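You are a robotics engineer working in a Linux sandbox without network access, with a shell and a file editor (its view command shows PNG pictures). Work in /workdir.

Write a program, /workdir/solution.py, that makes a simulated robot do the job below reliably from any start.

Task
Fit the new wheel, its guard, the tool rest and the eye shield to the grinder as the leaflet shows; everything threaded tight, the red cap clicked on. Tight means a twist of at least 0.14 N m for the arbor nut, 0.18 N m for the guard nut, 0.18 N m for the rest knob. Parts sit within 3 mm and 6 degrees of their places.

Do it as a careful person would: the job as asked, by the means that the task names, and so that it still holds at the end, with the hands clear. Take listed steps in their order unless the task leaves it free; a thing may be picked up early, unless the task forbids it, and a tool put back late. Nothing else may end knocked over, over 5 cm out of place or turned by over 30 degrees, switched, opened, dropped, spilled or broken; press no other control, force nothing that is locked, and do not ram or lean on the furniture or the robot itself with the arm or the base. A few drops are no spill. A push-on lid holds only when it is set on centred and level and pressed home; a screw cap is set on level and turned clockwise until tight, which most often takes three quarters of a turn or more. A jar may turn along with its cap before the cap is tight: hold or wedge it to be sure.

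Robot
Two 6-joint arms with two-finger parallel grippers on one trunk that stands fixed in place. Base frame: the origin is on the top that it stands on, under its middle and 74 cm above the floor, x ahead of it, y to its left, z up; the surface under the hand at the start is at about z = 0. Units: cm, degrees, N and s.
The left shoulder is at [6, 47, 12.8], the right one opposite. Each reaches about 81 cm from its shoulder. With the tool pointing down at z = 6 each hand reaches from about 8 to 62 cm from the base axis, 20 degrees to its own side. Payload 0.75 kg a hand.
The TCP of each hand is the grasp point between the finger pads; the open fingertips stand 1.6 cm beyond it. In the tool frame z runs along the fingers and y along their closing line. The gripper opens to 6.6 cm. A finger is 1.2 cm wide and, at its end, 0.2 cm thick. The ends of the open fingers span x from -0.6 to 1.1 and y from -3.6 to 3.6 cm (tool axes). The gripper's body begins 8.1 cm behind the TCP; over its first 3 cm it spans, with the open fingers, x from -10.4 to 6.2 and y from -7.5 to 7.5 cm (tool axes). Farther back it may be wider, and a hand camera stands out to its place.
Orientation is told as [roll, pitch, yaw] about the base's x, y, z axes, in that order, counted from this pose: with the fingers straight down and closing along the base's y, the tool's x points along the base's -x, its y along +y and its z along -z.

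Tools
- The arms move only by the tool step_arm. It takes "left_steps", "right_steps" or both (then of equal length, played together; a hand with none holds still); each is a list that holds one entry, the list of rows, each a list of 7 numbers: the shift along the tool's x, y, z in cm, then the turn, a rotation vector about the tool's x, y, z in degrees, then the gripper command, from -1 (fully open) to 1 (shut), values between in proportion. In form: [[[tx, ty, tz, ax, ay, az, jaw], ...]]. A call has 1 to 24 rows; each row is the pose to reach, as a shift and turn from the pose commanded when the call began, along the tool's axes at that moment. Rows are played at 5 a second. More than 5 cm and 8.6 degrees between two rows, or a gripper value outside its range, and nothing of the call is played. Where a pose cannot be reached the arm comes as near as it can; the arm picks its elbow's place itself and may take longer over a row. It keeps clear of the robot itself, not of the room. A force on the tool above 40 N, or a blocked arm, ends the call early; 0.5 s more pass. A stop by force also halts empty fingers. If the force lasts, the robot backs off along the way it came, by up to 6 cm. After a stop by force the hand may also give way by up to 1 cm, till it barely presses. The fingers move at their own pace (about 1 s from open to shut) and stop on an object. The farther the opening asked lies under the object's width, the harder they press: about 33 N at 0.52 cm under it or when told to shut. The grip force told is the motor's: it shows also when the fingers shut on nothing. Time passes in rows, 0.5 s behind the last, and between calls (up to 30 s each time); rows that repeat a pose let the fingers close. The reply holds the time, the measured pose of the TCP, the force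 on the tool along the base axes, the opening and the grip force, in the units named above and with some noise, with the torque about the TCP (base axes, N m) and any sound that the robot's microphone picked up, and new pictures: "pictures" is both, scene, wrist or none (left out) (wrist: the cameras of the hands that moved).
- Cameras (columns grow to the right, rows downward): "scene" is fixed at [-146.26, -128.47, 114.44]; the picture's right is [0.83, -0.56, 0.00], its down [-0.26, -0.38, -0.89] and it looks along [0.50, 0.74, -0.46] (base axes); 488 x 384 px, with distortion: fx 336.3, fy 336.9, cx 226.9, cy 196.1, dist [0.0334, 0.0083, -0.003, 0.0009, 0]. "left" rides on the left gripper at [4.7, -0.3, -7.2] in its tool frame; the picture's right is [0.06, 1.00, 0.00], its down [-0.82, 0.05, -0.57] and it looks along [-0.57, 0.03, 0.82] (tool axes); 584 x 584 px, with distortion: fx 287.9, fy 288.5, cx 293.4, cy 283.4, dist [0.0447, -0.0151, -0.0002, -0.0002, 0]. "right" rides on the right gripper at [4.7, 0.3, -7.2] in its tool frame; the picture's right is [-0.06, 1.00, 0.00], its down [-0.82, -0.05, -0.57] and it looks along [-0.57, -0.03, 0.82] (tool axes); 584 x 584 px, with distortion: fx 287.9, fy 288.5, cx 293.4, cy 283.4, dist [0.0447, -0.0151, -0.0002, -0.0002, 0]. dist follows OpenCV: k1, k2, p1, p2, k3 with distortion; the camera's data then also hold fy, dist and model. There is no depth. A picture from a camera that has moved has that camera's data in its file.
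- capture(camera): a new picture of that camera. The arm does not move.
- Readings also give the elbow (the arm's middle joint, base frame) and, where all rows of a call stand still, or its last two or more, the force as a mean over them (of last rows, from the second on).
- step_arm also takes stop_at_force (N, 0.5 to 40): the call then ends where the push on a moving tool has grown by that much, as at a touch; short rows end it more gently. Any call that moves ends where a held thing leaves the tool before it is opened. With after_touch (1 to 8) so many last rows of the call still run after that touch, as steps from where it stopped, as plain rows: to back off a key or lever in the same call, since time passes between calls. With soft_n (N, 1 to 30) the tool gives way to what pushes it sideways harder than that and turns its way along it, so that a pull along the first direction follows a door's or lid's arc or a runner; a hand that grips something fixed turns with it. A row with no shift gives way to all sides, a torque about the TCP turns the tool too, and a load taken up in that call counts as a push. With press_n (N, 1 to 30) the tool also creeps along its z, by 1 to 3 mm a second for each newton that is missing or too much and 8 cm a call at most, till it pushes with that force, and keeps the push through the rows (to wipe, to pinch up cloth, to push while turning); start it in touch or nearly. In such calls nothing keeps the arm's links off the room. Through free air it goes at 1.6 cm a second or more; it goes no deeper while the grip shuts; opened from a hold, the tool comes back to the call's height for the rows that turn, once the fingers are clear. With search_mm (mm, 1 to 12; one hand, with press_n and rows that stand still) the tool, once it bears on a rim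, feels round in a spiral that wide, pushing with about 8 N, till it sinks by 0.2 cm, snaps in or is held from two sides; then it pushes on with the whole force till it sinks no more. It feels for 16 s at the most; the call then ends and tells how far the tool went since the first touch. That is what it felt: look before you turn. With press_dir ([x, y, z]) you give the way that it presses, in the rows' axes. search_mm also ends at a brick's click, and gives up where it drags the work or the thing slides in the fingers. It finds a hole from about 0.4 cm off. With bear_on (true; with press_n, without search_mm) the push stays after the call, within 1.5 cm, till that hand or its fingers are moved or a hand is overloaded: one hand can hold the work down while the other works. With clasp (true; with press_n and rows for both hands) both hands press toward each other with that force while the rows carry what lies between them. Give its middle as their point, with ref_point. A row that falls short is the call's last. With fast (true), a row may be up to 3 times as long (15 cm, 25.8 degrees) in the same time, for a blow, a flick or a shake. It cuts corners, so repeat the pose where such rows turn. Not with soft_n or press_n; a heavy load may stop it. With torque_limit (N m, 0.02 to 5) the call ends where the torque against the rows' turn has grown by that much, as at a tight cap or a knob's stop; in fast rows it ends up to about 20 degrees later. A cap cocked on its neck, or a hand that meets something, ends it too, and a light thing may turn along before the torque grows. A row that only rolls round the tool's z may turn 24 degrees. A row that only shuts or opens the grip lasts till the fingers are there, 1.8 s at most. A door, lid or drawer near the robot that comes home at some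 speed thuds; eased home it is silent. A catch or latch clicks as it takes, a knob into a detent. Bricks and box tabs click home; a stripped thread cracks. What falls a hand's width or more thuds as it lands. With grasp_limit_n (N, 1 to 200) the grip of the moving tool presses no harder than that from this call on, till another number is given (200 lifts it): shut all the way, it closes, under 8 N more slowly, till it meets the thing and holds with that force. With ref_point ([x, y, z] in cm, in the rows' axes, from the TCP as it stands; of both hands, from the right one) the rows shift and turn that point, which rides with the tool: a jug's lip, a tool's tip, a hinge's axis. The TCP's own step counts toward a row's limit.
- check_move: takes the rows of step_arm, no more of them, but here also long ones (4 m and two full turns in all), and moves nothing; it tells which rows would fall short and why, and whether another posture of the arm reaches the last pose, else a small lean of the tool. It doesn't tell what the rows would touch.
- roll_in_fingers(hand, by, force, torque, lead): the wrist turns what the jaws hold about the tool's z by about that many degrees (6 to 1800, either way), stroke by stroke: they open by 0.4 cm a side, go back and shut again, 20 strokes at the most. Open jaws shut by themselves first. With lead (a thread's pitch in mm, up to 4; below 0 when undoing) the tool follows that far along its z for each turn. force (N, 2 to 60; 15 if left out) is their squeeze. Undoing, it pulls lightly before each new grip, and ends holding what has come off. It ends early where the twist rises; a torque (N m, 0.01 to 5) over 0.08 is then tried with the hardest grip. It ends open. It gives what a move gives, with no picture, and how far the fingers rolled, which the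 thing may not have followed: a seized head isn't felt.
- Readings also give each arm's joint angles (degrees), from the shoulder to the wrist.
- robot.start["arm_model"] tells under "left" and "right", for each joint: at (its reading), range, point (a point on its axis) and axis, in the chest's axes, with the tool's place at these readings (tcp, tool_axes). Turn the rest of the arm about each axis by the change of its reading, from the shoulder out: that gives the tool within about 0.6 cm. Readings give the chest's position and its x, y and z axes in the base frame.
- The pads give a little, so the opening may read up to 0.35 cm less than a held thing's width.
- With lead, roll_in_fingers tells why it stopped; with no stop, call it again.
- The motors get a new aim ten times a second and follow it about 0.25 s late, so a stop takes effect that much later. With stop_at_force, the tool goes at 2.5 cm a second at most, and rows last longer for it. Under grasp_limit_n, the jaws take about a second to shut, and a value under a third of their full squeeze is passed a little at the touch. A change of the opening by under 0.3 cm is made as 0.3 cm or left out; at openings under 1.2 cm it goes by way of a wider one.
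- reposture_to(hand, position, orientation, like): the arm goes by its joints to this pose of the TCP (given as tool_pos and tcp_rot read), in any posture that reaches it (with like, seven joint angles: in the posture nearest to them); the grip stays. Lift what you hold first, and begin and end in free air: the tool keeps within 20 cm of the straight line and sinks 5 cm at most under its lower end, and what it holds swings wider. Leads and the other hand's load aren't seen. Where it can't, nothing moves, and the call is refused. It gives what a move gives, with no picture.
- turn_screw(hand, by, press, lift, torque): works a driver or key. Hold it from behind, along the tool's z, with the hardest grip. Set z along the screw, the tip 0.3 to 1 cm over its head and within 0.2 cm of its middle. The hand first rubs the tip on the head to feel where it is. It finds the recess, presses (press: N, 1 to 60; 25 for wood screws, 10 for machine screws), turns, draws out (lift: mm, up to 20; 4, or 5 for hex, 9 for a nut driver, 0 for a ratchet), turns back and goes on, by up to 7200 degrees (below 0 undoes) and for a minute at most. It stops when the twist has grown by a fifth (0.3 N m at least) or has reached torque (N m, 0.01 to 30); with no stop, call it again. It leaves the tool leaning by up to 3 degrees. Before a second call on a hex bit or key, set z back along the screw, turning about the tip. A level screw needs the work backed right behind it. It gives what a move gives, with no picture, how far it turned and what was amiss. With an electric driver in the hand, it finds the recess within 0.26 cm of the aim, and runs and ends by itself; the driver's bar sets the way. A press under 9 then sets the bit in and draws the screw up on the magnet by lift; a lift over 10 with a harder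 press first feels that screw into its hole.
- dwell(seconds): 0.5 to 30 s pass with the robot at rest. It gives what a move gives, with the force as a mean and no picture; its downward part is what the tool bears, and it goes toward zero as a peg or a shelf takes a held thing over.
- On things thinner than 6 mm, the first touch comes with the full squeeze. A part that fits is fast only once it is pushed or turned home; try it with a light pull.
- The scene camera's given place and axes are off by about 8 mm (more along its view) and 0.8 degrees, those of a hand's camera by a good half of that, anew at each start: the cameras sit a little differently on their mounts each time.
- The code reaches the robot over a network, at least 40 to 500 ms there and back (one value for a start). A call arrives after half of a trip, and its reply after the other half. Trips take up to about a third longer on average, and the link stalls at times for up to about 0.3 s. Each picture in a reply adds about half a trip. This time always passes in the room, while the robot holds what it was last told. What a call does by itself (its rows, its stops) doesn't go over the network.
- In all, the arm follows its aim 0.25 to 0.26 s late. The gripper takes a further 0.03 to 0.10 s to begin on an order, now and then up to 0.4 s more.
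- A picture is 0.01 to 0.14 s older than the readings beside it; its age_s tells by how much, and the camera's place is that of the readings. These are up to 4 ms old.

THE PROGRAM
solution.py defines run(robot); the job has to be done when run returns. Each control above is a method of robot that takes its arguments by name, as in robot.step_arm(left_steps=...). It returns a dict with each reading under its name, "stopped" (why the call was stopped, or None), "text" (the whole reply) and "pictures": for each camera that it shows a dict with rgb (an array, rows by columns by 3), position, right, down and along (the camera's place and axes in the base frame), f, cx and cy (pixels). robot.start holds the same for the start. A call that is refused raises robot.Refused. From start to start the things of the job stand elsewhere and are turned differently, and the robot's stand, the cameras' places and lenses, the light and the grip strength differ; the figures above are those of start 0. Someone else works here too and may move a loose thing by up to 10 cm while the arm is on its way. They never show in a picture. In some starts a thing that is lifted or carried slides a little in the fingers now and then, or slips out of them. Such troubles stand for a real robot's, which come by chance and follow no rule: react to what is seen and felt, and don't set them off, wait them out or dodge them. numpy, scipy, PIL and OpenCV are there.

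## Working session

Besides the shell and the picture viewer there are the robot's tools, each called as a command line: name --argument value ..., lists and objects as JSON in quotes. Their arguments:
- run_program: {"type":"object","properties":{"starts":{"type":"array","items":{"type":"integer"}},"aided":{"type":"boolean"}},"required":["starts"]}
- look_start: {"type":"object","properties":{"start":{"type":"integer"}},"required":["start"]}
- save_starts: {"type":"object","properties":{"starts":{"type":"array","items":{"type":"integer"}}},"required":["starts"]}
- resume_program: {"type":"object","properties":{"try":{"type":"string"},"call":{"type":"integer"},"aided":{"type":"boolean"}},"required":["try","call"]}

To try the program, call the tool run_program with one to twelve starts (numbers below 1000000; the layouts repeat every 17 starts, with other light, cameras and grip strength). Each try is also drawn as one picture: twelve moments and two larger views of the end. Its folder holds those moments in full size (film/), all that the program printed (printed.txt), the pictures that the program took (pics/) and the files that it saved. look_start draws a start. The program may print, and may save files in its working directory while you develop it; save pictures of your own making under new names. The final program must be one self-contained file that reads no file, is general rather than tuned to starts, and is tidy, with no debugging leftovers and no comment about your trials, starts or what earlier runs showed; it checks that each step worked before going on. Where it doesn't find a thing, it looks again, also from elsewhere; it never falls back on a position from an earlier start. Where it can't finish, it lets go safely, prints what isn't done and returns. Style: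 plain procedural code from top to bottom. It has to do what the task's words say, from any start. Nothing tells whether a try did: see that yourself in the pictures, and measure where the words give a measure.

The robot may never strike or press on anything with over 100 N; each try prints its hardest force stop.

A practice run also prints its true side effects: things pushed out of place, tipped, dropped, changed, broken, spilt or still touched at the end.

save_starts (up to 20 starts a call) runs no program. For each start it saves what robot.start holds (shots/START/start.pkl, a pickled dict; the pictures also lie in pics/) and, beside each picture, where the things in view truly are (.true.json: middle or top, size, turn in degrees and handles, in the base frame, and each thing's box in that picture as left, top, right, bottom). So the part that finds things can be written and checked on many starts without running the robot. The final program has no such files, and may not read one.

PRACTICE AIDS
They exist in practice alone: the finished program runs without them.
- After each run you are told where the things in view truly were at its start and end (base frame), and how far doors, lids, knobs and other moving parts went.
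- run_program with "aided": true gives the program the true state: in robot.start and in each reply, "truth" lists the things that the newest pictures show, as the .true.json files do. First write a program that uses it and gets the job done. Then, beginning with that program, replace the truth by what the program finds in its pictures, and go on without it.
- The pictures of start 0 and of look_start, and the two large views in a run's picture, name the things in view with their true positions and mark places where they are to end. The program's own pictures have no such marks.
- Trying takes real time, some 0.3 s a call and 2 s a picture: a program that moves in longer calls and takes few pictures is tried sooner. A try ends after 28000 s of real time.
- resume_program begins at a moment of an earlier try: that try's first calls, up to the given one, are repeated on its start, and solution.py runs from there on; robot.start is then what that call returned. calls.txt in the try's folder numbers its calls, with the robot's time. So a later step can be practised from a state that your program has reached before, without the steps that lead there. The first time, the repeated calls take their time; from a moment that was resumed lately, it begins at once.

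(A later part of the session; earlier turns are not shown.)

run_program --starts '[1000,1001,1002,1003,1004,1005,1006,1007,1008,1009,1010,1011]'

```text
start 1000: the program ran to its end; ended at 3160 s after 1163 calls; force stops 0; side effects: none; picture: runs/023_start1000/film.png
truly, at the start (base frame, cm): motor bearing middle [25.0, -3.5, 0.6], turned 2.0 degrees; guard back middle [49.2, 11.6, 0.7], turned 44.0 degrees; wheel flange middle [13.4, 14.5, 0.4], turned -111.0 degrees; wheel flange middle [30.2, 44.8, 0.4], turned -124.0 degrees; new grinding wheel middle [43.8, 32.7, 3.8], turned -113.0 degrees; guard sleeve middle [27.9, -27.1, 2.3], turned -148.0 degrees; guard sleeve middle [23.0, -43.5, 2.3], turned 90.0 degrees; guard sleeve middle [29.0, -35.3, 2.3], turned -76.0 degrees; guard hood middle [40.3, -24.7, 3.1], turned -92.0 degrees; tool rest middle [26.8, -57.2, 2.6], turned 56.0 degrees; spark guard middle [23.7, -21.6, 2.1], turned -134.0 degrees; eye shield middle [26.4, 31.0, 2.4], turned 22.0 degrees; guard nut middle [44.1, -37.5, 0.8], turned 90.0 degrees; rest knob middle [37.8, -39.1, 1.3], turned 52.0 degrees; post cap middle [34.3, 5.7, 0.7], turned 171.0 degrees; wheel end leaflet middle [59.3, -35.2, 13.3], turned -89.0 degrees
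truly, at the end (base frame, cm): guard back middle [20.2, 5.2, 0.7], turned 14.0 degrees; wheel flange middle [35.3, -7.0, 16.7], turned 94.0 degrees; new grinding wheel middle [35.2, -7.0, 15.5], turned 8.0 degrees; guard sleeve middle [23.0, -43.5, 2.3], turned 90.0 degrees; guard sleeve middle [24.4, 7.9, 2.6], turned -56.0 degrees; guard hood middle [40.3, -24.7, 3.1], turned -92.0 degrees; tool rest middle [26.8, -57.2, 2.6], turned 56.0 degrees; spark guard middle [23.7, -21.6, 2.1], turned -134.0 degrees; eye shield middle [26.4, 31.0, 2.4], turned 22.0 degrees; arbor nut middle [35.3, -7.0, 17.8], turned 29.0 degrees; guard nut middle [13.3, -35.4, 0.8], turned 106.0 degrees; guard nut middle [44.1, -37.5, 0.8], turned 90.0 degrees; rest knob middle [37.8, -39.1, 1.3], turned 52.0 degrees; peg board middle [31.8, -44.5, 1.4], turned -90.0 degrees; swivel head middle [35.0, 64.4, 3.3], turned -90.0 degrees; wheel block middle [43.8, 32.7, 1.5], turned -113.0 degrees
Not done: sleeve, sleeve, sleeve, hood, guard nut, guard nut, guard nut, tool rest, knob, spark guard, eye shield, cap.

start 1001: the program ran to its end; ended at 2159 s after 707 calls; force stops 0; side effects: none; picture: runs/023_start1001/film.png
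truly, at the start (base frame, cm): motor bearing middle [35.7, 25.2, 0.6], turned 110.0 degrees; guard back middle [52.6, 18.9, 0.7], turned -158.0 degrees; shaft collar middle [22.1, -13.6, 0.5], turned 162.0 degrees; wheel flange middle [16.1, 37.7, 0.4], turned 88.0 degrees; wheel bush middle [34.5, 12.0, 0.8], turned 178.0 degrees; new grinding wheel middle [28.1, 27.3, 3.8], turned -92.0 degrees; guard sleeve middle [20.8, -7.3, 2.3], turned 105.0 degrees; guard sleeve middle [36.6, -49.1, 2.3], turned -153.0 degrees; guard sleeve middle [44.8, -35.2, 2.3], turned -93.0 degrees; guard hood middle [44.0, -20.4, 3.1], turned -90.0 degrees; tool rest middle [46.8, -47.0, 2.6], turned 66.0 degrees; spark guard middle [16.1, -8.4, 2.1], turned 104.0 degrees; eye shield middle [3.5, 19.5, 2.4], turned -94.0 degrees; guard nut middle [28.5, -37.3, 0.8], turned 20.0 degrees; rest knob middle [26.8, -5.5, 1.3], turned -19.0 degrees; post cap middle [51.4, 41.8, 0.7], turned 123.0 degrees
truly, at the end (base frame, cm): guard back middle [42.1, -2.0, 13.2], turned -90.0 degrees; new grinding wheel middle [40.2, -2.1, 15.5], turned -21.0 degrees; guard sleeve middle [36.8, 5.4, 15.0], turned 138.0 degrees; guard hood middle [42.2, -2.0, 15.9], turned -90.0 degrees; tool rest middle [31.6, -6.0, 15.1], turned -90.0 degrees; spark guard middle [33.2, 3.5, 14.6], turned -89.0 degrees; eye shield middle [30.1, 2.3, 15.7], turned -91.0 degrees; guard nut middle [36.9, -9.3, 18.4], turned -97.0 degrees; guard nut middle [36.9, 5.3, 18.4], turned 108.0 degrees; rest knob middle [30.9, -7.4, 14.5], turned 11.0 degrees; post cap middle [32.5, 4.2, 18.8], turned 60.0 degrees; peg board middle [36.8, -39.5, 1.4], turned -90.0 degrees; wheel block middle [28.1, 27.3, 1.5], turned -92.0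 degrees; swivel head middle [40.0, 69.4, 3.3], turned -90.0 degrees
All parts are fitted.

start 1002: the program ran to its end; ended at 2369 s after 754 calls; force stops 0; side effects: none; picture: runs/023_start1002/film.png
truly, at the start (base frame, cm): motor bearing middle [13.4, -13.3, 0.6], turned 128.0 degrees; guard back middle [56.2, 12.7, 0.7], turned -88.0 degrees; shaft collar middle [28.3, -11.3, 0.5], turned 50.0 degrees; wheel flange middle [55.2, 29.0, 0.4], turned -58.0 degrees; wheel flange middle [26.7, 39.1, 0.4], turned -97.0 degrees; new grinding wheel middle [36.2, 35.2, 3.8], turned -85.0 degrees; guard sleeve middle [48.1, -9.4, 2.3], turned 84.0 degrees; guard sleeve middle [36.3, -47.1, 2.3], turned -40.0 degrees; guard hood middle [45.2, -21.8, 3.1], turned -89.0 degrees; tool rest middle [6.7, -28.6, 2.6], turned 5.0 degrees; spark guard middle [25.8, -3.6, 2.1], turned -82.0 degrees; eye shield middle [21.6, 30.6, 2.4], turned -41.0 degrees; arbor nut middle [28.4, 19.3, 0.6], turned -65.0 degrees; guard nut middle [23.5, -29.0, 0.8], turned -111.0 degrees; guard nut middle [31.2, 7.4, 0.8], turned 50.0 degrees; guard nut middle [33.6, -23.5, 0.8], turned 14.0 degrees
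truly, at the end (base frame, cm): guard back middle [42.2, -2.0, 13.2], turned -90.0 degrees; wheel flange middle [40.3, -2.0, 16.7], turned -31.0 degrees; new grinding wheel middle [40.3, -2.0, 15.5], turned -81.0 degrees; guard sleeve middle [36.9, -9.3, 15.0], turned 46.0 degrees; guard sleeve middle [48.5, -2.0, 15.0], turned -67.0 degrees; guard sleeve middle [36.9, 5.3, 15.0], turned -175.0 degrees; guard hood middle [42.1, -2.0, 15.9], turned -90.0 degrees; tool rest middle [31.6, -6.0, 15.1], turned -89.0 degrees; spark guard middle [33.2, 3.5, 14.6], turned -90.0 degrees; eye shield middle [30.1, 2.3, 15.7], turned -90.0 degrees; guard nut middle [48.4, -2.0, 18.4], turned -131.0 degrees; guard nut middle [36.9, -9.3, 18.4], turned 161.0 degrees; guard nut middle [36.9, 5.4, 18.4], turned 50.0 degrees; rest knob middle [30.9, -7.4, 14.5], turned 53.0 degrees; post cap middle [32.5, 4.2, 18.8], turned 77.0 degrees; peg board middle [36.8, -39.5, 1.4], turned -90.0 degrees
All parts are fitted.

start 1003: the program ran to its end; ended at 2271 s after 785 calls; force stops 0; side effects: none; picture: runs/023_start1003/film.png
truly, at the start (base frame, cm): guard back middle [43.6, 15.4, 0.7], turned -164.0 degrees; shaft collar middle [40.6, 32.4, 0.5], turned -14.0 degrees; wheel flange middle [62.2, 29.7, 0.4], turned -133.0 degrees; wheel flange middle [26.5, -2.1, 0.4], turned -116.0 degrees; wheel bush middle [29.3, -15.0, 0.8], turned 111.0 degrees; new grinding wheel middle [25.9, 23.5, 3.8], turned -127.0 degrees; guard sleeve middle [14.5, -16.2, 2.3], turned -147.0 degrees; guard sleeve middle [41.0, -34.6, 2.3], turned 60.0 degrees; guard sleeve middle [19.5, -25.2, 2.3], turned -26.0 degrees; guard hood middle [45.0, -22.1, 3.1], turned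 -91.0 degrees; tool rest middle [22.8, -15.1, 2.6], turned -92.0 degrees; spark guard middle [42.5, -40.0, 2.1], turned 72.0 degrees; eye shield middle [26.7, 44.2, 2.4], turned 16.0 degrees; arbor nut middle [49.9, 1.3, 0.6], turned -168.0 degrees; guard nut middle [27.8, -22.1, 0.8], turned 156.0 degrees; guard nut middle [26.2, 5.5, 0.8], turned -110.0 degrees
truly, at the end (base frame, cm): new grinding wheel middle [40.3, -2.0, 15.5], turned -166.0 degrees; guard sleeve middle [48.4, -1.9, 15.0], turned 114.0 degrees; guard hood middle [42.2, -2.0, 15.9], turned -90.0 degrees; tool rest middle [31.7, -6.0, 15.1], turned -88.0 degrees; spark guard middle [33.2, 3.5, 14.6], turned -90.0 degrees; eye shield middle [30.1, 2.3, 15.7], turned -91.0 degrees; peg board middle [36.8, -39.5, 1.4], turned -90.0 degrees; wheel block middle [25.9, 23.4, 1.5], turned -127.0 degrees; swivel head middle [40.0, 69.5, 3.3], turned -90.0 degrees
All parts are fitted.

start 1004: the program ran to its end; ended at 318 s after 100 calls; force stops 0; side effects: none; picture: runs/023_start1004/film.png
truly, at the start (base frame, cm): motor bearing middle [21.0, 16.9, 0.6], turned -34.0 degrees; guard back middle [54.8, -9.1, 0.7], turned 126.0 degrees; shaft collar middle [37.8, -7.0, 0.5], turned -57.0 degrees; wheel flange middle [32.1, 3.6, 0.4], turned 97.0 degrees; wheel flange middle [34.3, 15.5, 0.4], turned -145.0 degrees; wheel bush middle [23.3, -20.8, 0.8], turned 78.0 degrees; new grinding wheel middle [49.3, 13.2, 3.8], turned -113.0 degrees; guard sleeve middle [43.5, -71.1, 2.3], turned -9.0 degrees; guard sleeve middle [20.7, -56.3, 2.3], turned -179.0 degrees; guard sleeve middle [28.2, -45.9, 2.3], turned 173.0 degrees; guard hood middle [45.7, -43.5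, 3.1], turned -90.0 degrees; tool rest middle [8.0, -33.1, 2.6], turned -176.0 degrees; spark guard middle [29.9, -62.3, 2.1], turned 146.0 degrees; eye shield middle [17.7, -12.7, 2.4], turned -26.0 degrees; arbor nut middle [25.2, -32.6, 0.6], turned -69.0 degrees; guard nut middle [32.9, -43.2, 0.8], turned -89.0 degrees
truly, at the end (base frame, cm): motor bearing middle [40.3, -22.0, 12.4], turned -94.0 degrees; guard back middle [42.2, -22.0, 13.2], turned -90.0 degrees; shaft collar middle [40.3, -22.0, 13.4], turned -80.0 degrees; wheel flange middle [32.1, 3.6, 0.4], turned 97.0 degrees; wheel flange middle [34.3, 15.5, 0.4], turned -145.0 degrees; wheel bush middle [23.3, -20.8, 0.8], turned 78.0 degrees; new grinding wheel middle [49.3, 13.2, 3.8], turned -113.0 degrees; guard sleeve middle [43.5, -71.1, 2.3], turned -9.0 degrees; guard sleeve middle [20.7, -56.3, 2.3], turned -179.0 degrees; guard sleeve middle [28.2, -45.9, 2.3], turned 173.0 degrees; guard hood middle [45.7, -43.5, 3.1], turned -90.0 degrees; tool rest middle [8.0, -33.1, 2.6], turned -176.0 degrees; spark guard middle [29.9, -62.3, 2.1], turned 146.0 degrees; eye shield middle [17.7, -12.7, 2.4], turned -26.0 degrees; arbor nut middle [25.2, -32.6, 0.6], turned -69.0 degrees; guard nut middle [32.9, -43.2, 0.8], turned -89.0 degrees
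Not done: collar, flange, bush, wheel, flange, arbor nut, sleeve, sleeve, sleeve, hood, guard nut, guard nut, guard nut, tool rest, knob, spark guard, eye shield, cap.

start 1005: the program ran to its end; ended at 2026 s after 634 calls; force stops 0; side effects: none; picture: runs/023_start1005/film.png
truly, at the start (base frame, cm): motor bearing middle [22.1, 38.1, 0.6], turned 20.0 degrees; guard back middle [38.2, 23.5, 0.7], turned -90.0 degrees; wheel flange middle [46.1, 50.4, 0.4], turned 73.0 degrees; wheel flange middle [20.8, 23.0, 0.4], turned -117.0 degrees; wheel bush middle [44.4, 7.9, 0.8], turned 132.0 degrees; new grinding wheel middle [32.2, 39.4, 3.8], turned -79.0 degrees; guard sleeve middle [29.9, -26.6, 2.3], turned -136.0 degrees; guard sleeve middle [22.4, -40.4, 2.3], turned 14.0 degrees; guard sleeve middle [14.4, -26.1, 2.3], turned -155.0 degrees; guard hood middle [36.7, -15.2, 3.1], turned -92.0 degrees; tool rest middle [41.5, -41.2, 2.6], turned -93.0 degrees; spark guard middle [20.6, 0.9, 2.1], turned -15.0 degrees; eye shield middle [56.4, 27.2, 2.4], turned 17.0 degrees; arbor nut middle [50.6, 6.0, 0.6], turned -43.0 degrees; guard nut middle [25.1, -6.1, 0.8], turned 72.0 degrees; guard nut middle [16.7, -15.8, 0.8], turned 23.0 degrees
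truly, at the end (base frame, cm): guard back middle [37.2, 3.0, 13.2], turned -90.0 degrees; new grinding wheel middle [35.2, 2.9, 15.5], turned -32.0 degrees; guard sleeve middle [31.9, 10.4, 15.0], turned -57.0 degrees; guard hood middle [37.2, 3.0, 15.9], turned -90.0 degrees; tool rest middle [26.7, -1.0, 15.1], turned -90.0 degrees; spark guard middle [28.2, 8.5, 14.6], turned -90.0 degrees; eye shield middle [25.1, 7.3, 15.7], turned -90.0 degrees; guard nut middle [31.9, 10.3, 18.4], turned 116.0 degrees; guard nut middle [31.9, -4.3, 18.4], turned 103.0 degrees; guard nut middle [43.4, 3.0, 18.4], turned 102.0 degrees; rest knob middle [25.9, -2.4, 14.5], turned 49.0 degrees; post cap middle [27.5, 9.2, 18.8], turned -36.0 degrees; wheel block middle [32.1, 39.4, 1.5], turned -79.0 degrees; peg board middle [31.8, -34.5, 1.4], turned -90.0 degrees; swivel head middle [35.0, 74.4, 3.3], turned -90.0 degrees; wheel end leaflet middle [58.9, -26.0, 13.3], turned -90.0 degrees
All parts are fitted.

start 1006: the program ran to its end; ended at 752 s after 317 calls; force stops 10, the hardest at 40 N; side effects: none; picture: runs/023_start1006/film.png
truly, at the start (base frame, cm): motor bearing middle [16.4, 9.9, 0.6], turned -94.0 degrees; guard back middle [40.7, 17.5, 0.7], turned -125.0 degrees; shaft collar middle [24.9, -8.3, 0.5], turned -87.0 degrees; wheel flange middle [23.7, 16.8, 0.4], turned 15.0 degrees; wheel flange middle [4.1, 15.4, 0.4], turned 25.0 degrees; new grinding wheel middle [52.1, 36.1, 3.8], turned -102.0 degrees; guard sleeve middle [23.7, -36.9, 2.3], turned 81.0 degrees; guard sleeve middle [39.4, -45.9, 3.5], turned 52.0 degrees; guard sleeve middle [33.9, -48.0, 2.3], turned -64.0 degrees; guard hood middle [44.9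, -23.0, 3.1], turned -89.0 degrees; tool rest middle [25.7, -21.7, 2.6], turned 107.0 degrees; spark guard middle [27.4, -51.9, 2.1], turned -154.0 degrees; eye shield middle [20.8, 33.0, 2.4], turned 31.0 degrees; guard nut middle [30.7, -13.6, 0.8], turned -11.0 degrees; guard nut middle [31.8, -32.3, 0.8], turned -54.0 degrees; guard nut middle [51.1, -37.3, 0.8], turned 163.0 degrees
truly, at the end (base frame, cm): guard back middle [42.1, -2.0, 13.2], turned -90.0 degrees; shaft collar middle [40.3, -2.0, 13.4], turned -101.0 degrees; wheel flange middle [40.4, -2.0, 14.3], turned -8.0 degrees; wheel flange middle [4.1, 15.4, 0.4], turned 25.0 degrees; wheel bush middle [40.3, -2.0, 15.5], turned -130.0 degrees; new grinding wheel middle [24.2, 15.9, 0.8], turned 174.0 degrees; guard sleeve middle [23.7, -36.9, 2.3], turned 81.0 degrees; guard sleeve middle [39.4, -45.9, 3.5], turned 52.0 degrees; guard sleeve middle [33.9, -48.0, 2.3], turned -64.0 degrees; guard hood middle [44.9, -23.0, 3.1], turned -89.0 degrees; tool rest middle [25.7, -21.7, 2.6], turned 107.0 degrees; spark guard middle [27.4, -51.9, 2.1], turned -154.0 degrees; eye shield middle [20.8, 33.0, 2.4], turned 31.0 degrees; guard nut middle [30.7, -13.6, 0.8], turned -11.0 degrees; guard nut middle [31.8, -32.3, 0.8], turned -54.0 degrees; guard nut middle [51.1, -37.3, 0.8], turned 163.0 degrees
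Not done: wheel, flange, arbor nut, sleeve, sleeve, sleeve, hood, guard nut, guard nut, guard nut, tool rest, knob, spark guard, eye shield, cap.

start 1007: the program ran to its end; ended at 2198 s after 733 calls; force stops 0; side effects: none; picture: runs/023_start1007/film.png
truly, at the start (base frame, cm): motor bearing middle [15.1, -3.0, 0.6], turned 95.0 degrees; guard back middle [55.5, 17.5, 0.7], turned -82.0 degrees; shaft collar middle [27.2, -19.0, 0.5], turned 71.0 degrees; wheel flange middle [37.2, 8.8, 0.4], turned 42.0 degrees; wheel flange middle [29.3, 5.2, 0.4], turned -18.0 degrees; new grinding wheel middle [33.4, 25.6, 3.8], turned -57.0 degrees; guard sleeve middle [32.5, -17.2, 2.3], turned 92.0 degrees; guard sleeve middle [39.8, -50.4, 2.3], turned 16.0 degrees; guard sleeve middle [35.7, -22.1, 2.3], turned -134.0 degrees; guard hood middle [45.7, -23.5, 3.1], turned -90.0 degrees; tool rest middle [25.9, -27.6, 2.6], turned 23.0 degrees; spark guard middle [28.9, -11.7, 2.1], turned -118.0 degrees; eye shield middle [8.2, 26.7, 2.4], turned 125.0 degrees; arbor nut middle [20.7, 19.1, 0.6], turned -70.0 degrees; guard nut middle [15.5, -33.7, 0.8], turned 103.0 degrees; guard nut middle [47.1, -35.4, 0.8], turned -138.0 degrees
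truly, at the end (base frame, cm): guard back middle [42.2, -2.0, 13.2], turned -90.0 degrees; wheel flange middle [40.3, -2.0, 16.7], turned -15.0 degrees; new grinding wheel middle [40.3, -2.0, 15.5], turned -44.0 degrees; guard sleeve middle [36.9, 5.4, 15.0], turned 50.0 degrees; guard sleeve middle [48.4, -2.0, 15.0], turned -20.0 degrees; guard sleeve middle [36.9, -9.3, 15.0], turned -84.0 degrees; guard hood middle [42.2, -2.0, 15.9], turned -90.0 degrees; tool rest middle [31.7, -6.0, 15.1], turned -88.0 degrees; spark guard middle [33.2, 3.5, 14.6], turned -89.0 degrees; eye shield middle [30.0, 2.5, 15.7], turned -96.0 degrees; guard nut middle [36.9, 5.4, 18.4], turned 111.0 degrees; guard nut middle [36.9, -9.3, 18.4], turned -100.0 degrees; guard nut middle [48.4, -2.0, 18.4], turned -115.0 degrees; rest knob middle [30.9, -7.4, 14.5], turned 141.0 degrees; post cap middle [32.5, 4.2, 18.8], turned -41.0 degrees; peg board middle [36.8, -39.5, 1.4], turned -90.0 degrees
All parts are fitted.

start 1008: the program ran to its end; ended at 1959 s after 636 calls; force stops 0; side effects: none; picture: runs/023_start1008/film.png
truly, at the start (base frame, cm): guard back middle [47.5, 24.5, 0.7], turned -5.0 degrees; shaft collar middle [47.3, 11.7, 0.5], turned 35.0 degrees; wheel flange middle [25.0, 19.9, 0.4], turned 146.0 degrees; wheel flange middle [33.4, 18.0, 0.4], turned -3.0 degrees; wheel bush middle [26.6, 5.8, 0.8], turned -100.0 degrees; new grinding wheel middle [45.2, 42.5, 3.8], turned -86.0 degrees; guard sleeve middle [27.1, -21.1, 2.3], turned -5.0 degrees; guard sleeve middle [25.6, -38.5, 2.3], turned -131.0 degrees; guard sleeve middle [24.3, -24.2, 2.3], turned 106.0 degrees; guard hood middle [38.2, -16.6, 3.1], turned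 -97.0 degrees; tool rest middle [12.9, -27.1, 2.6], turned -62.0 degrees; spark guard middle [19.7, -18.2, 2.1], turned 142.0 degrees; eye shield middle [23.2, 40.0, 2.4], turned -56.0 degrees; arbor nut middle [24.0, -6.2, 0.6], turned 67.0 degrees; guard nut middle [39.7, 12.1, 0.8], turned -47.0 degrees; guard nut middle [21.5, 12.6, 0.8], turned 0.0 degrees
truly, at the end (base frame, cm): guard back middle [37.2, 3.1, 13.2], turned -90.0 degrees; wheel flange middle [35.3, 3.0, 16.7], turned 70.0 degrees; new grinding wheel middle [35.2, 3.0, 15.5], turned -50.0 degrees; guard sleeve middle [31.8, 10.4, 15.0], turned 128.0 degrees; guard hood middle [37.2, 3.0, 15.9], turned -90.0 degrees; tool rest middle [26.7, -1.0, 15.1], turned -88.0 degrees; spark guard middle [28.2, 8.5, 14.6], turned -90.0 degrees; eye shield middle [25.2, 7.3, 15.7], turned -89.0 degrees; guard nut middle [31.9, -4.3, 18.4], turned 70.0 degrees; guard nut middle [31.9, 10.4, 18.4], turned 5.0 degrees; guard nut middle [43.4, 3.0, 18.4], turned -3.0 degrees; post cap middle [27.5, 9.2, 18.8], turned 99.0 degrees; peg board middle [31.8, -34.5, 1.4], turned -90.0 degrees; swivel head middle [35.0, 74.5, 3.3], turned -90.0 degrees
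All parts are fitted.

start 1009: the program ran to its end; ended at 811 s after 279 calls; force stops 0; side effects: none; picture: runs/023_start1009/film.png
truly, at the start (base frame, cm): guard back middle [47.3, 20.2, 0.7], turned 163.0 degrees; wheel flange middle [8.2, 8.5, 0.4], turned -135.0 degrees; wheel flange middle [33.0, 14.4, 0.4], turned 178.0 degrees; new grinding wheel middle [30.1, 41.5, 3.8], turned -105.0 degrees; guard sleeve middle [36.4, -46.0, 2.3], turned 84.0 degrees; guard hood middle [40.2, -17.6, 3.1], turned -89.0 degrees; tool rest middle [19.7, -17.3, 2.6], turned 131.0 degrees; spark guard middle [29.0, -46.4, 2.1], turned 114.0 degrees; eye shield middle [0.4, 19.6, 2.4], turned -55.0 degrees; guard nut middle [27.2, 12.4, 0.8], turned 78.0 degrees; guard nut middle [49.6, 0.0, 0.8], turned -19.0 degrees; post cap middle [22.2, 18.7, 0.7], turned 154.0 degrees; wheel block middle [30.1, 41.5, 1.5], turned -105.0 degrees; peg board middle [31.8, -34.5, 1.4], turned -90.0 degrees; swivel head middle [35.0, 74.4, 3.3], turned -90.0 degrees; wheel end leaflet middle [58.9, -26.0, 13.3], turned -90.0 degrees
truly, at the end (base frame, cm): guard back middle [37.1, 3.1, 13.2], turned -90.0 degrees; wheel flange middle [35.3, 3.0, 16.7], turned -146.0 degrees; new grinding wheel middle [35.2, 3.0, 15.5], turned -69.0 degrees; guard sleeve middle [32.6, -8.7, 0.6], turned 79.0 degrees; guard hood middle [40.2, -17.6, 3.1], turned -89.0 degrees; tool rest middle [19.7, -17.3, 2.6], turned 131.0 degrees; spark guard middle [29.0, -46.4, 2.1], turned 114.0 degrees; eye shield middle [0.4, 19.6, 2.4], turned -55.0 degrees; guard nut middle [20.5, -10.0, 0.8], turned -58.0 degrees; guard nut middle [27.2, 12.4, 0.8], turned 78.0 degrees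; rest knob middle [44.8, -31.7, 1.3], turned -131.0 degrees; wheel block middle [30.1, 41.5, 1.5], turned -105.0 degrees; peg board middle [31.8, -34.5, 1.4], turned -90.0 degrees; swivel head middle [35.0, 74.4, 3.3], turned -90.0 degrees
Not done: sleeve, hood, guard nut, guard nut, guard nut, tool rest, knob, spark guard, eye shield, cap.

start 1010: the program ran to its end; ended at 2427 s after 754 calls; force stops 0; side effects: none; picture: runs/023_start1010/film.png
truly, at the start (base frame, cm): motor bearing middle [15.5, 10.3, 0.6], turned -127.0 degrees; guard back middle [46.3, 28.7, 0.7], turned 178.0 degrees; shaft collar middle [23.9, 27.0, 0.5], turned -35.0 degrees; wheel flange middle [0.5, 34.7, 0.4], turned -123.0 degrees; wheel flange middle [15.5, 35.3, 0.4], turned 106.0 degrees; new grinding wheel middle [38.0, 42.6, 3.8], turned -72.0 degrees; guard sleeve middle [23.1, -3.1, 2.3], turned 24.0 degrees; guard sleeve middle [25.3, -45.7, 2.3], turned 22.0 degrees; guard sleeve middle [21.0, -26.8, 2.3], turned -168.0 degrees; guard hood middle [37.9, -13.8, 3.1], turned -76.0 degrees; tool rest middle [8.4, -17.4, 2.6], turned -115.0 degrees; spark guard middle [20.1, -39.7, 2.1], turned 64.0 degrees; eye shield middle [23.4, 41.6, 2.4], turned -170.0 degrees; arbor nut middle [22.6, 1.5, 0.6], turned 29.0 degrees; guard nut middle [17.6, -12.9, 0.8], turned -17.0 degrees; guard nut middle [39.2, -33.7, 0.8], turned -118.0 degrees
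truly, at the end (base frame, cm): new grinding wheel middle [35.2, 3.0, 15.5], turned -57.0 degrees; guard hood middle [37.2, 3.0, 15.9], turned -90.0 degrees; tool rest middle [26.7, -1.0, 15.1], turned -90.0 degrees; spark guard middle [28.2, 8.5, 14.6], turned -90.0 degrees; eye shield middle [25.1, 7.3, 15.7], turned -90.0 degrees; guard nut middle [31.9, -4.3, 18.4], turned -83.0 degrees; rest knob middle [25.9, -2.4, 14.5], turned -78.0 degrees; post cap middle [27.5, 9.2, 18.8], turned 113.0 degrees; wheel block middle [38.0, 42.6, 1.5], turned -72.0 degrees; peg board middle [31.8, -34.5, 1.4], turned -90.0 degrees; swivel head middle [35.0, 74.5, 3.3], turned -90.0 degrees
All parts are fitted.

start 1011: the program ran to its end; ended at 2257 s after 717 calls; force stops 0; side effects: none; picture: runs/023_start1011/film.png
truly, at the start (base frame, cm): motor bearing middle [26.4, 11.4, 0.6], turned -1.0 degrees; guard back middle [52.5, 13.2, 0.7], turned -1.0 degrees; wheel flange middle [36.3, 15.8, 0.4], turned -177.0 degrees; wheel bush middle [16.7, -18.2, 0.8], turned -85.0 degrees; new grinding wheel middle [45.2, 37.2, 3.8], turned -112.0 degrees; guard sleeve middle [23.3, -36.4, 2.3], turned -104.0 degrees; guard sleeve middle [42.9, -50.3, 2.3], turned 55.0 degrees; guard hood middle [43.0, -21.7, 3.1], turned 99.0 degrees; tool rest middle [26.0, -20.0, 2.6], turned -3.0 degrees; spark guard middle [17.9, -36.0, 2.1], turned 172.0 degrees; eye shield middle [19.6, 7.1, 2.4], turned -167.0 degrees; arbor nut middle [34.1, 25.4, 0.6], turned -33.0 degrees; guard nut middle [22.1, -4.2, 0.8], turned -69.0 degrees; guard nut middle [27.4, -7.8, 0.8], turned 74.0 degrees; guard nut middle [16.3, -2.8, 0.8], turned -87.0 degrees; rest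 knob middle [49.3, -39.5, 1.3], turned -35.0 degrees
truly, at the end (base frame, cm): guard back middle [42.1, -1.9, 13.2], turned -90.0 degrees; new grinding wheel middle [40.3, -2.1, 15.5], turned 80.0 degrees; guard sleeve middle [36.9, 5.4, 15.0], turned 46.0 degrees; guard sleeve middle [48.4, -2.0, 15.0], turned 115.0 degrees; guard hood middle [42.1, -2.0, 15.9], turned -90.0 degrees; tool rest middle [31.6, -6.0, 15.1], turned -89.0 degrees; spark guard middle [33.2, 3.5, 14.6], turned -90.0 degrees; eye shield middle [30.2, 2.3, 15.7], turned -90.0 degrees; guard nut middle [36.9, 5.4, 18.4], turned -53.0 degrees; guard nut middle [48.4, -2.0, 18.4], turned -116.0 degrees; guard nut middle [36.9, -9.3, 18.4], turned 55.0 degrees; rest knob middle [30.9, -7.4, 14.5], turned 48.0 degrees; post cap middle [32.5, 4.2, 18.8], turned -128.0 degrees; peg board middle [36.8, -39.5, 1.4], turned -90.0 degrees; swivel head middle [40.0, 69.5, 3.3], turned -90.0 degrees
All parts are fitted.
```

```bash
cd /workdir; cat runs/023_start1004/out.txt | cut -c1-200 | tail -75
```

```text
19   close 0.58 0.48 [21.06 16.76 -0.  ] l0.0 y72 true 
21   near [-0.04 -0.03  0.1 ] F [ -2.1 -13.1   0.3] T [ 0.16  0.06 -0.01] w 5.24 g 0.2
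23 picked F [ 0.1 -0.1 -4.7] T [ 0.13 -0.09  0.03] w 3.31 g 33.0 [0.08 0.   0.11] rot [ 0.1 -0.  -0.1]
27    fits [0.71, 0.72, 0.72, 0.71]
27 measured 0.71 [ 0.13  0.02 -0.08 -0.07  0.57  0.  ] [ 40.3  -22.16  19.36] l0.7 y11 true 
27 aim [0.14 0.03 7.46] rot [ 0.   0.7 -0.2] F [0.9 0.5 3.7] T [-0.08  0.14 -0.04] w 3.31 g 33.2
27   floor 0.1999999999999993
28   sink 18.45 [-0.13  0.14  6.16] rot [-0.   0.3 -0. ] F [3.8 4.4 2.3] T [-0.09  0.16 -0.03] w 3.31 g 33.1
29   sink 17.4 [-0.02  0.1   5.61] rot [ 0.3 -0.1  0.1] F [2.  3.  2.7] T [-0.13  0.15 -0.03] w 3.31 g 33.1
30    fits [0.69, 0.69, 0.69, 0.69]
30 measured 0.69 [-0.01 -0.    0.   -0.02  0.07  0.  ] [ 40.15 -22.09  17.53] l0.3 y12 true 
31   sink 14.25 [-0.02 -0.03  2.27] rot [0.2 0.2 0.1] F [ 0.4 -0.5  3.6] T [-0.1   0.11 -0.03] w 3.31 g 32.6
32   sink 13.2 [0.02 0.04 1.21] rot [-0.   0.1  0.3] F [2.3 0.  4.1] T [-0.15  0.09 -0.06] w 3.31 g 32.4
33   sink 12.4 [0.04 0.04 0.58] rot [0.1 0.1 0.2] F [0.8 1.  3.9] T [-0.11  0.11 -0.05] w 3.31 g 33.4
34   sink 12.0 [0.08 0.07 0.26] rot [0.1 0.1 0.2] F [-0.4 -1.   6.7] T [-0.07  0.21 -0.03] w 3.31 g 32.4
34 down True
36    fits [0.83, 0.83, 0.84]
36 seen 0.83 [0.01 0.01 0.01] rot [-0.3  0.2 -0. ] true 
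36 STEP 0 bearing 439
36 ===== guard back 0.67 right 20.0 [56.42 -8.22  0.  ] l0.0 y-144  440 55
39   close 0.67 0.63 [56.31 -8.28  0.  ] l0.0 y-144 true 
40   close 0.6 0.61 [56.3  -8.28  0.  ] l0.0 y-144 true 
42   near [-0.08  0.05 -0.02] F [-11.7  -8.1   1.8] T [-0.18  0.12 -0.03] w 6.57 g 0.0
44 picked F [-2.5 -1.7 -5.1] T [ 0.09 -0.16  0.02] w 4.64 g 32.8 [ 0.05  0.   -0.04] rot [0.  0.2 0.3]
49    fits [0.65, 0.65, 0.65, 0.64]
49 measured 0.65 [-0.03  0.01  0.05 -0.41  1.26  0.32] [ 40.22 -22.09  19.85] l1.2 y0 true 
49 aim [0.06 0.1  7.25] rot [-0.4  1.1  0.5] F [11.3  6.3  2. ] T [-0.08  0.19  0.02] w 4.64 g 32.4
49   floor 0.0
50   sink 18.85 [0.07 0.05 6.14] rot [0.1 0.1 0.2] F [10.3  6.3  2.9] T [-0.06  0.19  0.02] w 4.64 g 32.4
51   sink 17.8 [-0.05  0.    5.57] rot [ 0.1 -0.5 -0.1] F [7.2 4.2 2.3] T [-0.14  0.18  0.02] w 4.6 g 32.7
52    fits [0.62, 0.63, 0.62, 0.62]
52 measured 0.62 [-0.09  0.01 -0.02  0.11  2.51  0.86] [ 40.15 -22.23  18.15] l2.0 y0 true 
52 down False
54    fits [0.62, 0.61, 0.61, 0.61]
54 measured 0.62 [-0.   -0.    0.01  0.02  0.1   0.08] [ 40.29 -22.09  19.68] l0.2 y-0 true 
54 aim [0.12 0.1  7.08] rot [-0.1  0.2  0.1] F [ 0.  -0.6 -5.1] T [ 0.12 -0.03  0.  ] w 4.6 g 32.1
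54   floor 0.0
55   sink 18.85 [0.07 0.05 6.4 ] rot [ 0.1 -0.4 -0.1] F [9.5 5.6 2.4] T [-0.04  0.21  0.  ] w 4.6 g 32.9
56   sink 17.72 [-0.03 -0.02  5.19] rot [ 0.2 -0.2 -0.4] F [10.8  8.5  2.2] T [ 0.    0.09 -0.19] w 4.6 g 31.6
57    fits [0.63, 0.63, 0.63, 0.64]
57 measured 0.63 [-0.04 -0.01 -0.01  0.26  2.43  0.37] [ 40.1  -22.22  17.77] l2.3 y-0 true 
58   sink 15.57 [-0.04 -0.02  3.26] rot [ 0.2 -0.5 -0. ] F [8.9 4.5 2.3] T [-0.04  0.12 -0.13] w 4.6 g 31.8
59   sink 13.66 [0.07 0.01 1.23] rot [ 0.2 -0.4  0. ] F [1.4 1.9 1.8] T [-0.15  0.11  0.03] w 4.6 g 31.5
60   sink 12.9 [-0.    0.04  0.43] rot [ 0.2 -0.2 -0.1] F [1.9 0.  2.3] T [-0.14  0.11  0.03] w 4.6 g 31.5
61   sink 12.5 [-0.02  0.02  0.07] rot [ 0.2 -0.2 -0. ] F [1.8 2.  4.2] T [-0.43  0.23  0.01] w 4.6 g 32.3
61 down True
63    fits [0.67, 0.67, 0.67]
63 seen 0.67 [-0.06 -0.05  0.01] rot [-0.1  0.   0. ] true 
63 STEP 1 guard back 553
63 ===== collar 0.34 right 10.0 [37.83 -7.19 -0.  ] l0.0 y-36  554 60
67   close 0.72 0.49 [37.79 -7.25 -0.  ] l0.0 y-36 true 
68   close 0.65 0.51 [37.76 -7.24 -0.  ] l0.0 y-36 true 
70   near [-0.12 -0.17 -0.14] F [-2.4 -0.9  5.9] T [-0.05  0.07  0.02] w 4.29 g 0.0
72 picked F [-0.7 -1.4 -4.2] T [ 0.08 -0.11  0.01] w 2.36 g 32.8 [ 0.04  0.   -0.16] rot [-0.2  0.1  0. ]
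76    fits [0.7, 0.72, 0.72, 0.72]
76 measured 0.7 [ 0.04 -0.11 -0.09  1.23  0.56  0.  ] [ 40.27 -22.32  19.61] l1.5 y-61 true 
76 aim [ 0.11 -0.13  6.61] rot [ 1.4  0.1 -0.2] F [-0.2  0.6  2.4] T [-0.06  0.11  0.  ] w 2.36 g 33.0
76   floor 0.1999999999999993
77   sink 18.45 [0.03 0.01 5.45] rot [ 0.1 -0.1 -0.2] F [0.9 1.  2.5] T [-0.07  0.18 -0.02] w 2.36 g 33.1
78   sink 17.4 [ 0.05 -0.01  4.33] rot [-0.3  0.  -0.2] F [2.  1.3 3.3] T [-0.1   0.03 -0.05] w 2.36 g 33.3
79    fits [0.7, 0.7, 0.71, 0.71]
79 measured 0.7 [ 0.    0.02  0.01  0.54  0.26 -0.  ] [ 40.22 -22.2   17.32] l0.4 y-61 true 
80   sink 14.25 [0.03 0.09 1.38] rot [-0.1 -0.1 -0. ] F [1.2 0.9 3.4] T [-0.08  0.18 -0.01] w 2.36 g 33.3
81   sink 13.2 [ 0.05 -0.08  0.28] rot [-0.1 -0.2 -0.4] F [5.  2.5 3.3] T [-0.05  0.07 -0.02] w 2.36 g 33.1
82   sink 13.1 [ 0.06 -0.08  0.09] rot [-0.3 -0.  -0.3] F [1.6 0.3 2. ] T [-0.09  0.06 -0.05] w 2.36 g 33.2
82 down True
84    fits [0.2, 0.28, 0.39]
84 seen 0.39 [-0.07 -0.4   2.72] rot [ 9.3  3.4 -0. ] true 
87   near [0.16 0.27 0.88] F [ 9.3  9.2 12.4] T [ 0.04  0.32 -0.11] w 2.89 g 0.1
88   near [0.12 0.23 0.73] F [6.6 8.9 8.6] T [ 0.27 -0.06 -0.08] w 2.81 g 0.0
89   near [0.11 0.27 0.68] F [10.1 10.5  9.8] T [ 0.03  0.24 -0.13] w 2.85 g 0.1
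96 search collar [ 40.17 -22.19  13.  ] 3 [(0.53, '[ 56.02 -42.03   1.43] l95.2 y92'), (0.51, '[ 55.19 -31.96   1.15] l85.4 y-95'), (0.37, '[ 56.32 -31.54   1.12] l84.3 y97')] true 
99 search collar [ 55.52 -42.02   1.39] 3 [(0.53, '[ 56.38 -39.01   1.4 ] l104.5 y102')] true 
99 no plan
100 END 2 ['collar', 'flange', 'bush', 'wheel', 'flange', 'arbor nut', 'sleeve', 'sleeve', 'sleeve', 'hood', 'guard nut', 'guard nut', 'guard nut', 'tool rest', 'knob', 'spark guard', 'eye shield', 'c
```

```bash
cd /workdir; grep -n "LOST\|search\|=====\|STEP\|!\|no \|missing\|END" runs/023_start1000/out.txt | cut -d: -f2- | cut -c1-210 | head -90
```

```text
16 missing [] 389
16 ===== bearing 1.55 right -30.0 [24.69 -3.4   0.  ] l0.0 y-168  396 60
39 STEP 0 bearing 485
39 ===== guard back 5.16 left 10.0 [50.06 10.53 -0.  ] l0.0 y134 True 486 64
52 ===== guard back 2.66 left 30.0 [46.04 14.05  0.  ] l0.0 y120  529 65
74 STEP 1 guard back 621
74 ===== collar 0.37 right 10.0 [14.13 -2.37 -0.  ] l0.0 y96  622 68
106 search collar [35.04 -6.82 13.  ] 3 [(0.09, '[31.4  -0.4   1.51] l104.2 y24')] true 
110 search collar [35.04 -6.82 13.  ] 3 [(0.67, '[35.05 -6.83 13.04] l0.0 y1'), (0.5, '[ 38.53 -10.28  14.19] l90.2 y-65'), (0.48, '[39.32 -9.71 13.65] l89.1 y111')] true 
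110 STEP 2 collar 785
110 ===== flange 0.25 right 20.0 [13.02 14.43 -0.  ] l0.0 y84  785 79
133 STEP 3 flange 861
133 ===== bush 0.01 right 10.0 [ 13.52 -21.89   0.  ] l0.0 y-0  861 81
153 STEP 4 bush 928
153 ===== wheel 4.84 left 0.0 [43.18 32.82  3.  ] l0.0 y0 True 934 89
165 ===== wheel 2.34 right 10.0 [17.83 -2.18  0.  ] l0.0 y24  979 92
174 search wheel [18.13 -2.08  0.  ] 3 [(0.79, '[18.04 -1.81  0.69] l7.6 y-0'), (0.56, '[17.85 -2.42  0.  ] l0.0 y0'), (0.33, '[17.84 -2.12  3.  ] l0.0 y0')] true 
174 ===== wheel 2.34 right 10.0 [18.04 -1.81  0.69] l7.6 y24  1019 97
195 STEP 5 wheel 1101
195 ===== flange 1.32 left 30.0 [29.56 44.87  0.  ] l0.0 y84  1101 101
218 STEP 6 flange 1181
218 ===== arbor nut 0.06 right 10.0 [ 10.31 -11.44   0.  ] l0.0 y-0  1181 103
256   ! step_arm stopped in row 9 (right hand): the torque grew by the amount asked; the commanded pose is now the measured one
259   ! step_arm stopped in row 6 (right hand): the torque grew by the amount asked; the commanded pose is now the measured one
262   ! step_arm stopped in row 5 (right hand): the torque grew by the amount asked; the commanded pose is now the measured one
264 STEP 7 arbor nut 1417
264 ===== sleeve 0.96 right 20.0 [ 27.77 -26.94  -0.  ] l0.0 y-0  1418 106
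357 ===== sleeve 0.96 right 20.0 [ 28.93 -35.1   -0.  ] l0.0 y0  1701 113
457 ===== sleeve 0.96 right 20.0 [17.98  0.27  0.  ] l0.0 y36  2007 121
525 ===== sleeve 0.96 right 20.0 [18.12  0.24  0.  ] l0.0 y36  2218 127
533 search sleeve [18.97  0.76 -0.  ] 3 [(0.48, '[18.37 -0.66  0.5 ] l90.2 y54'), (0.38, '[21.98 -3.57  0.31] l91.0 y-102'), (0.31, '[18.3  -0.91  0.18] l87.7 y39')] true 
539 search sleeve [20.17 -2.01  0.49] 3 [(0.65, '[21.91 -3.67  0.37] l89.1 y-138'), (0.64, '[18.32 -0.88  0.46] l90.8 y56'), (0.63, '[18.3  -0.91  0.42] l90.6 y56')] true 
539 ===== sleeve 1.11 right 20.0 [24.03  8.12  0.  ] l0.0 y12  2275 131
610 ===== sleeve 1.12 right 20.0 [24.23  8.15  0.  ] l0.0 y12  2549 137
699 ===== sleeve 1.12 right 20.0 [24.08  8.19  0.  ] l0.0 y12  2847 143
754 ===== sleeve 1.11 right 20.0 [24.06  8.12  0.  ] l0.0 y12  3022 149
832 ===== sleeve 1.13 right 20.0 [24.14  8.22  0.  ] l0.0 y12  3274 154
921 ===== sleeve 1.1 right 20.0 [24.02  8.11  0.  ] l0.0 y12  3539 161
997 ===== sleeve 1.13 right 20.0 [24.17  8.26  0.  ] l0.0 y12  3763 166
1073 ===== sleeve 1.11 right 20.0 [24.07  8.14  0.  ] l0.0 y12  4081 173
1163 END 8 ['sleeve', 'sleeve', 'sleeve', 'hood', 'guard nut', 'guard nut', 'guard nut', 'tool rest', 'knob', 'spark guard', 'eye shield', 'cap'] 4551
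```

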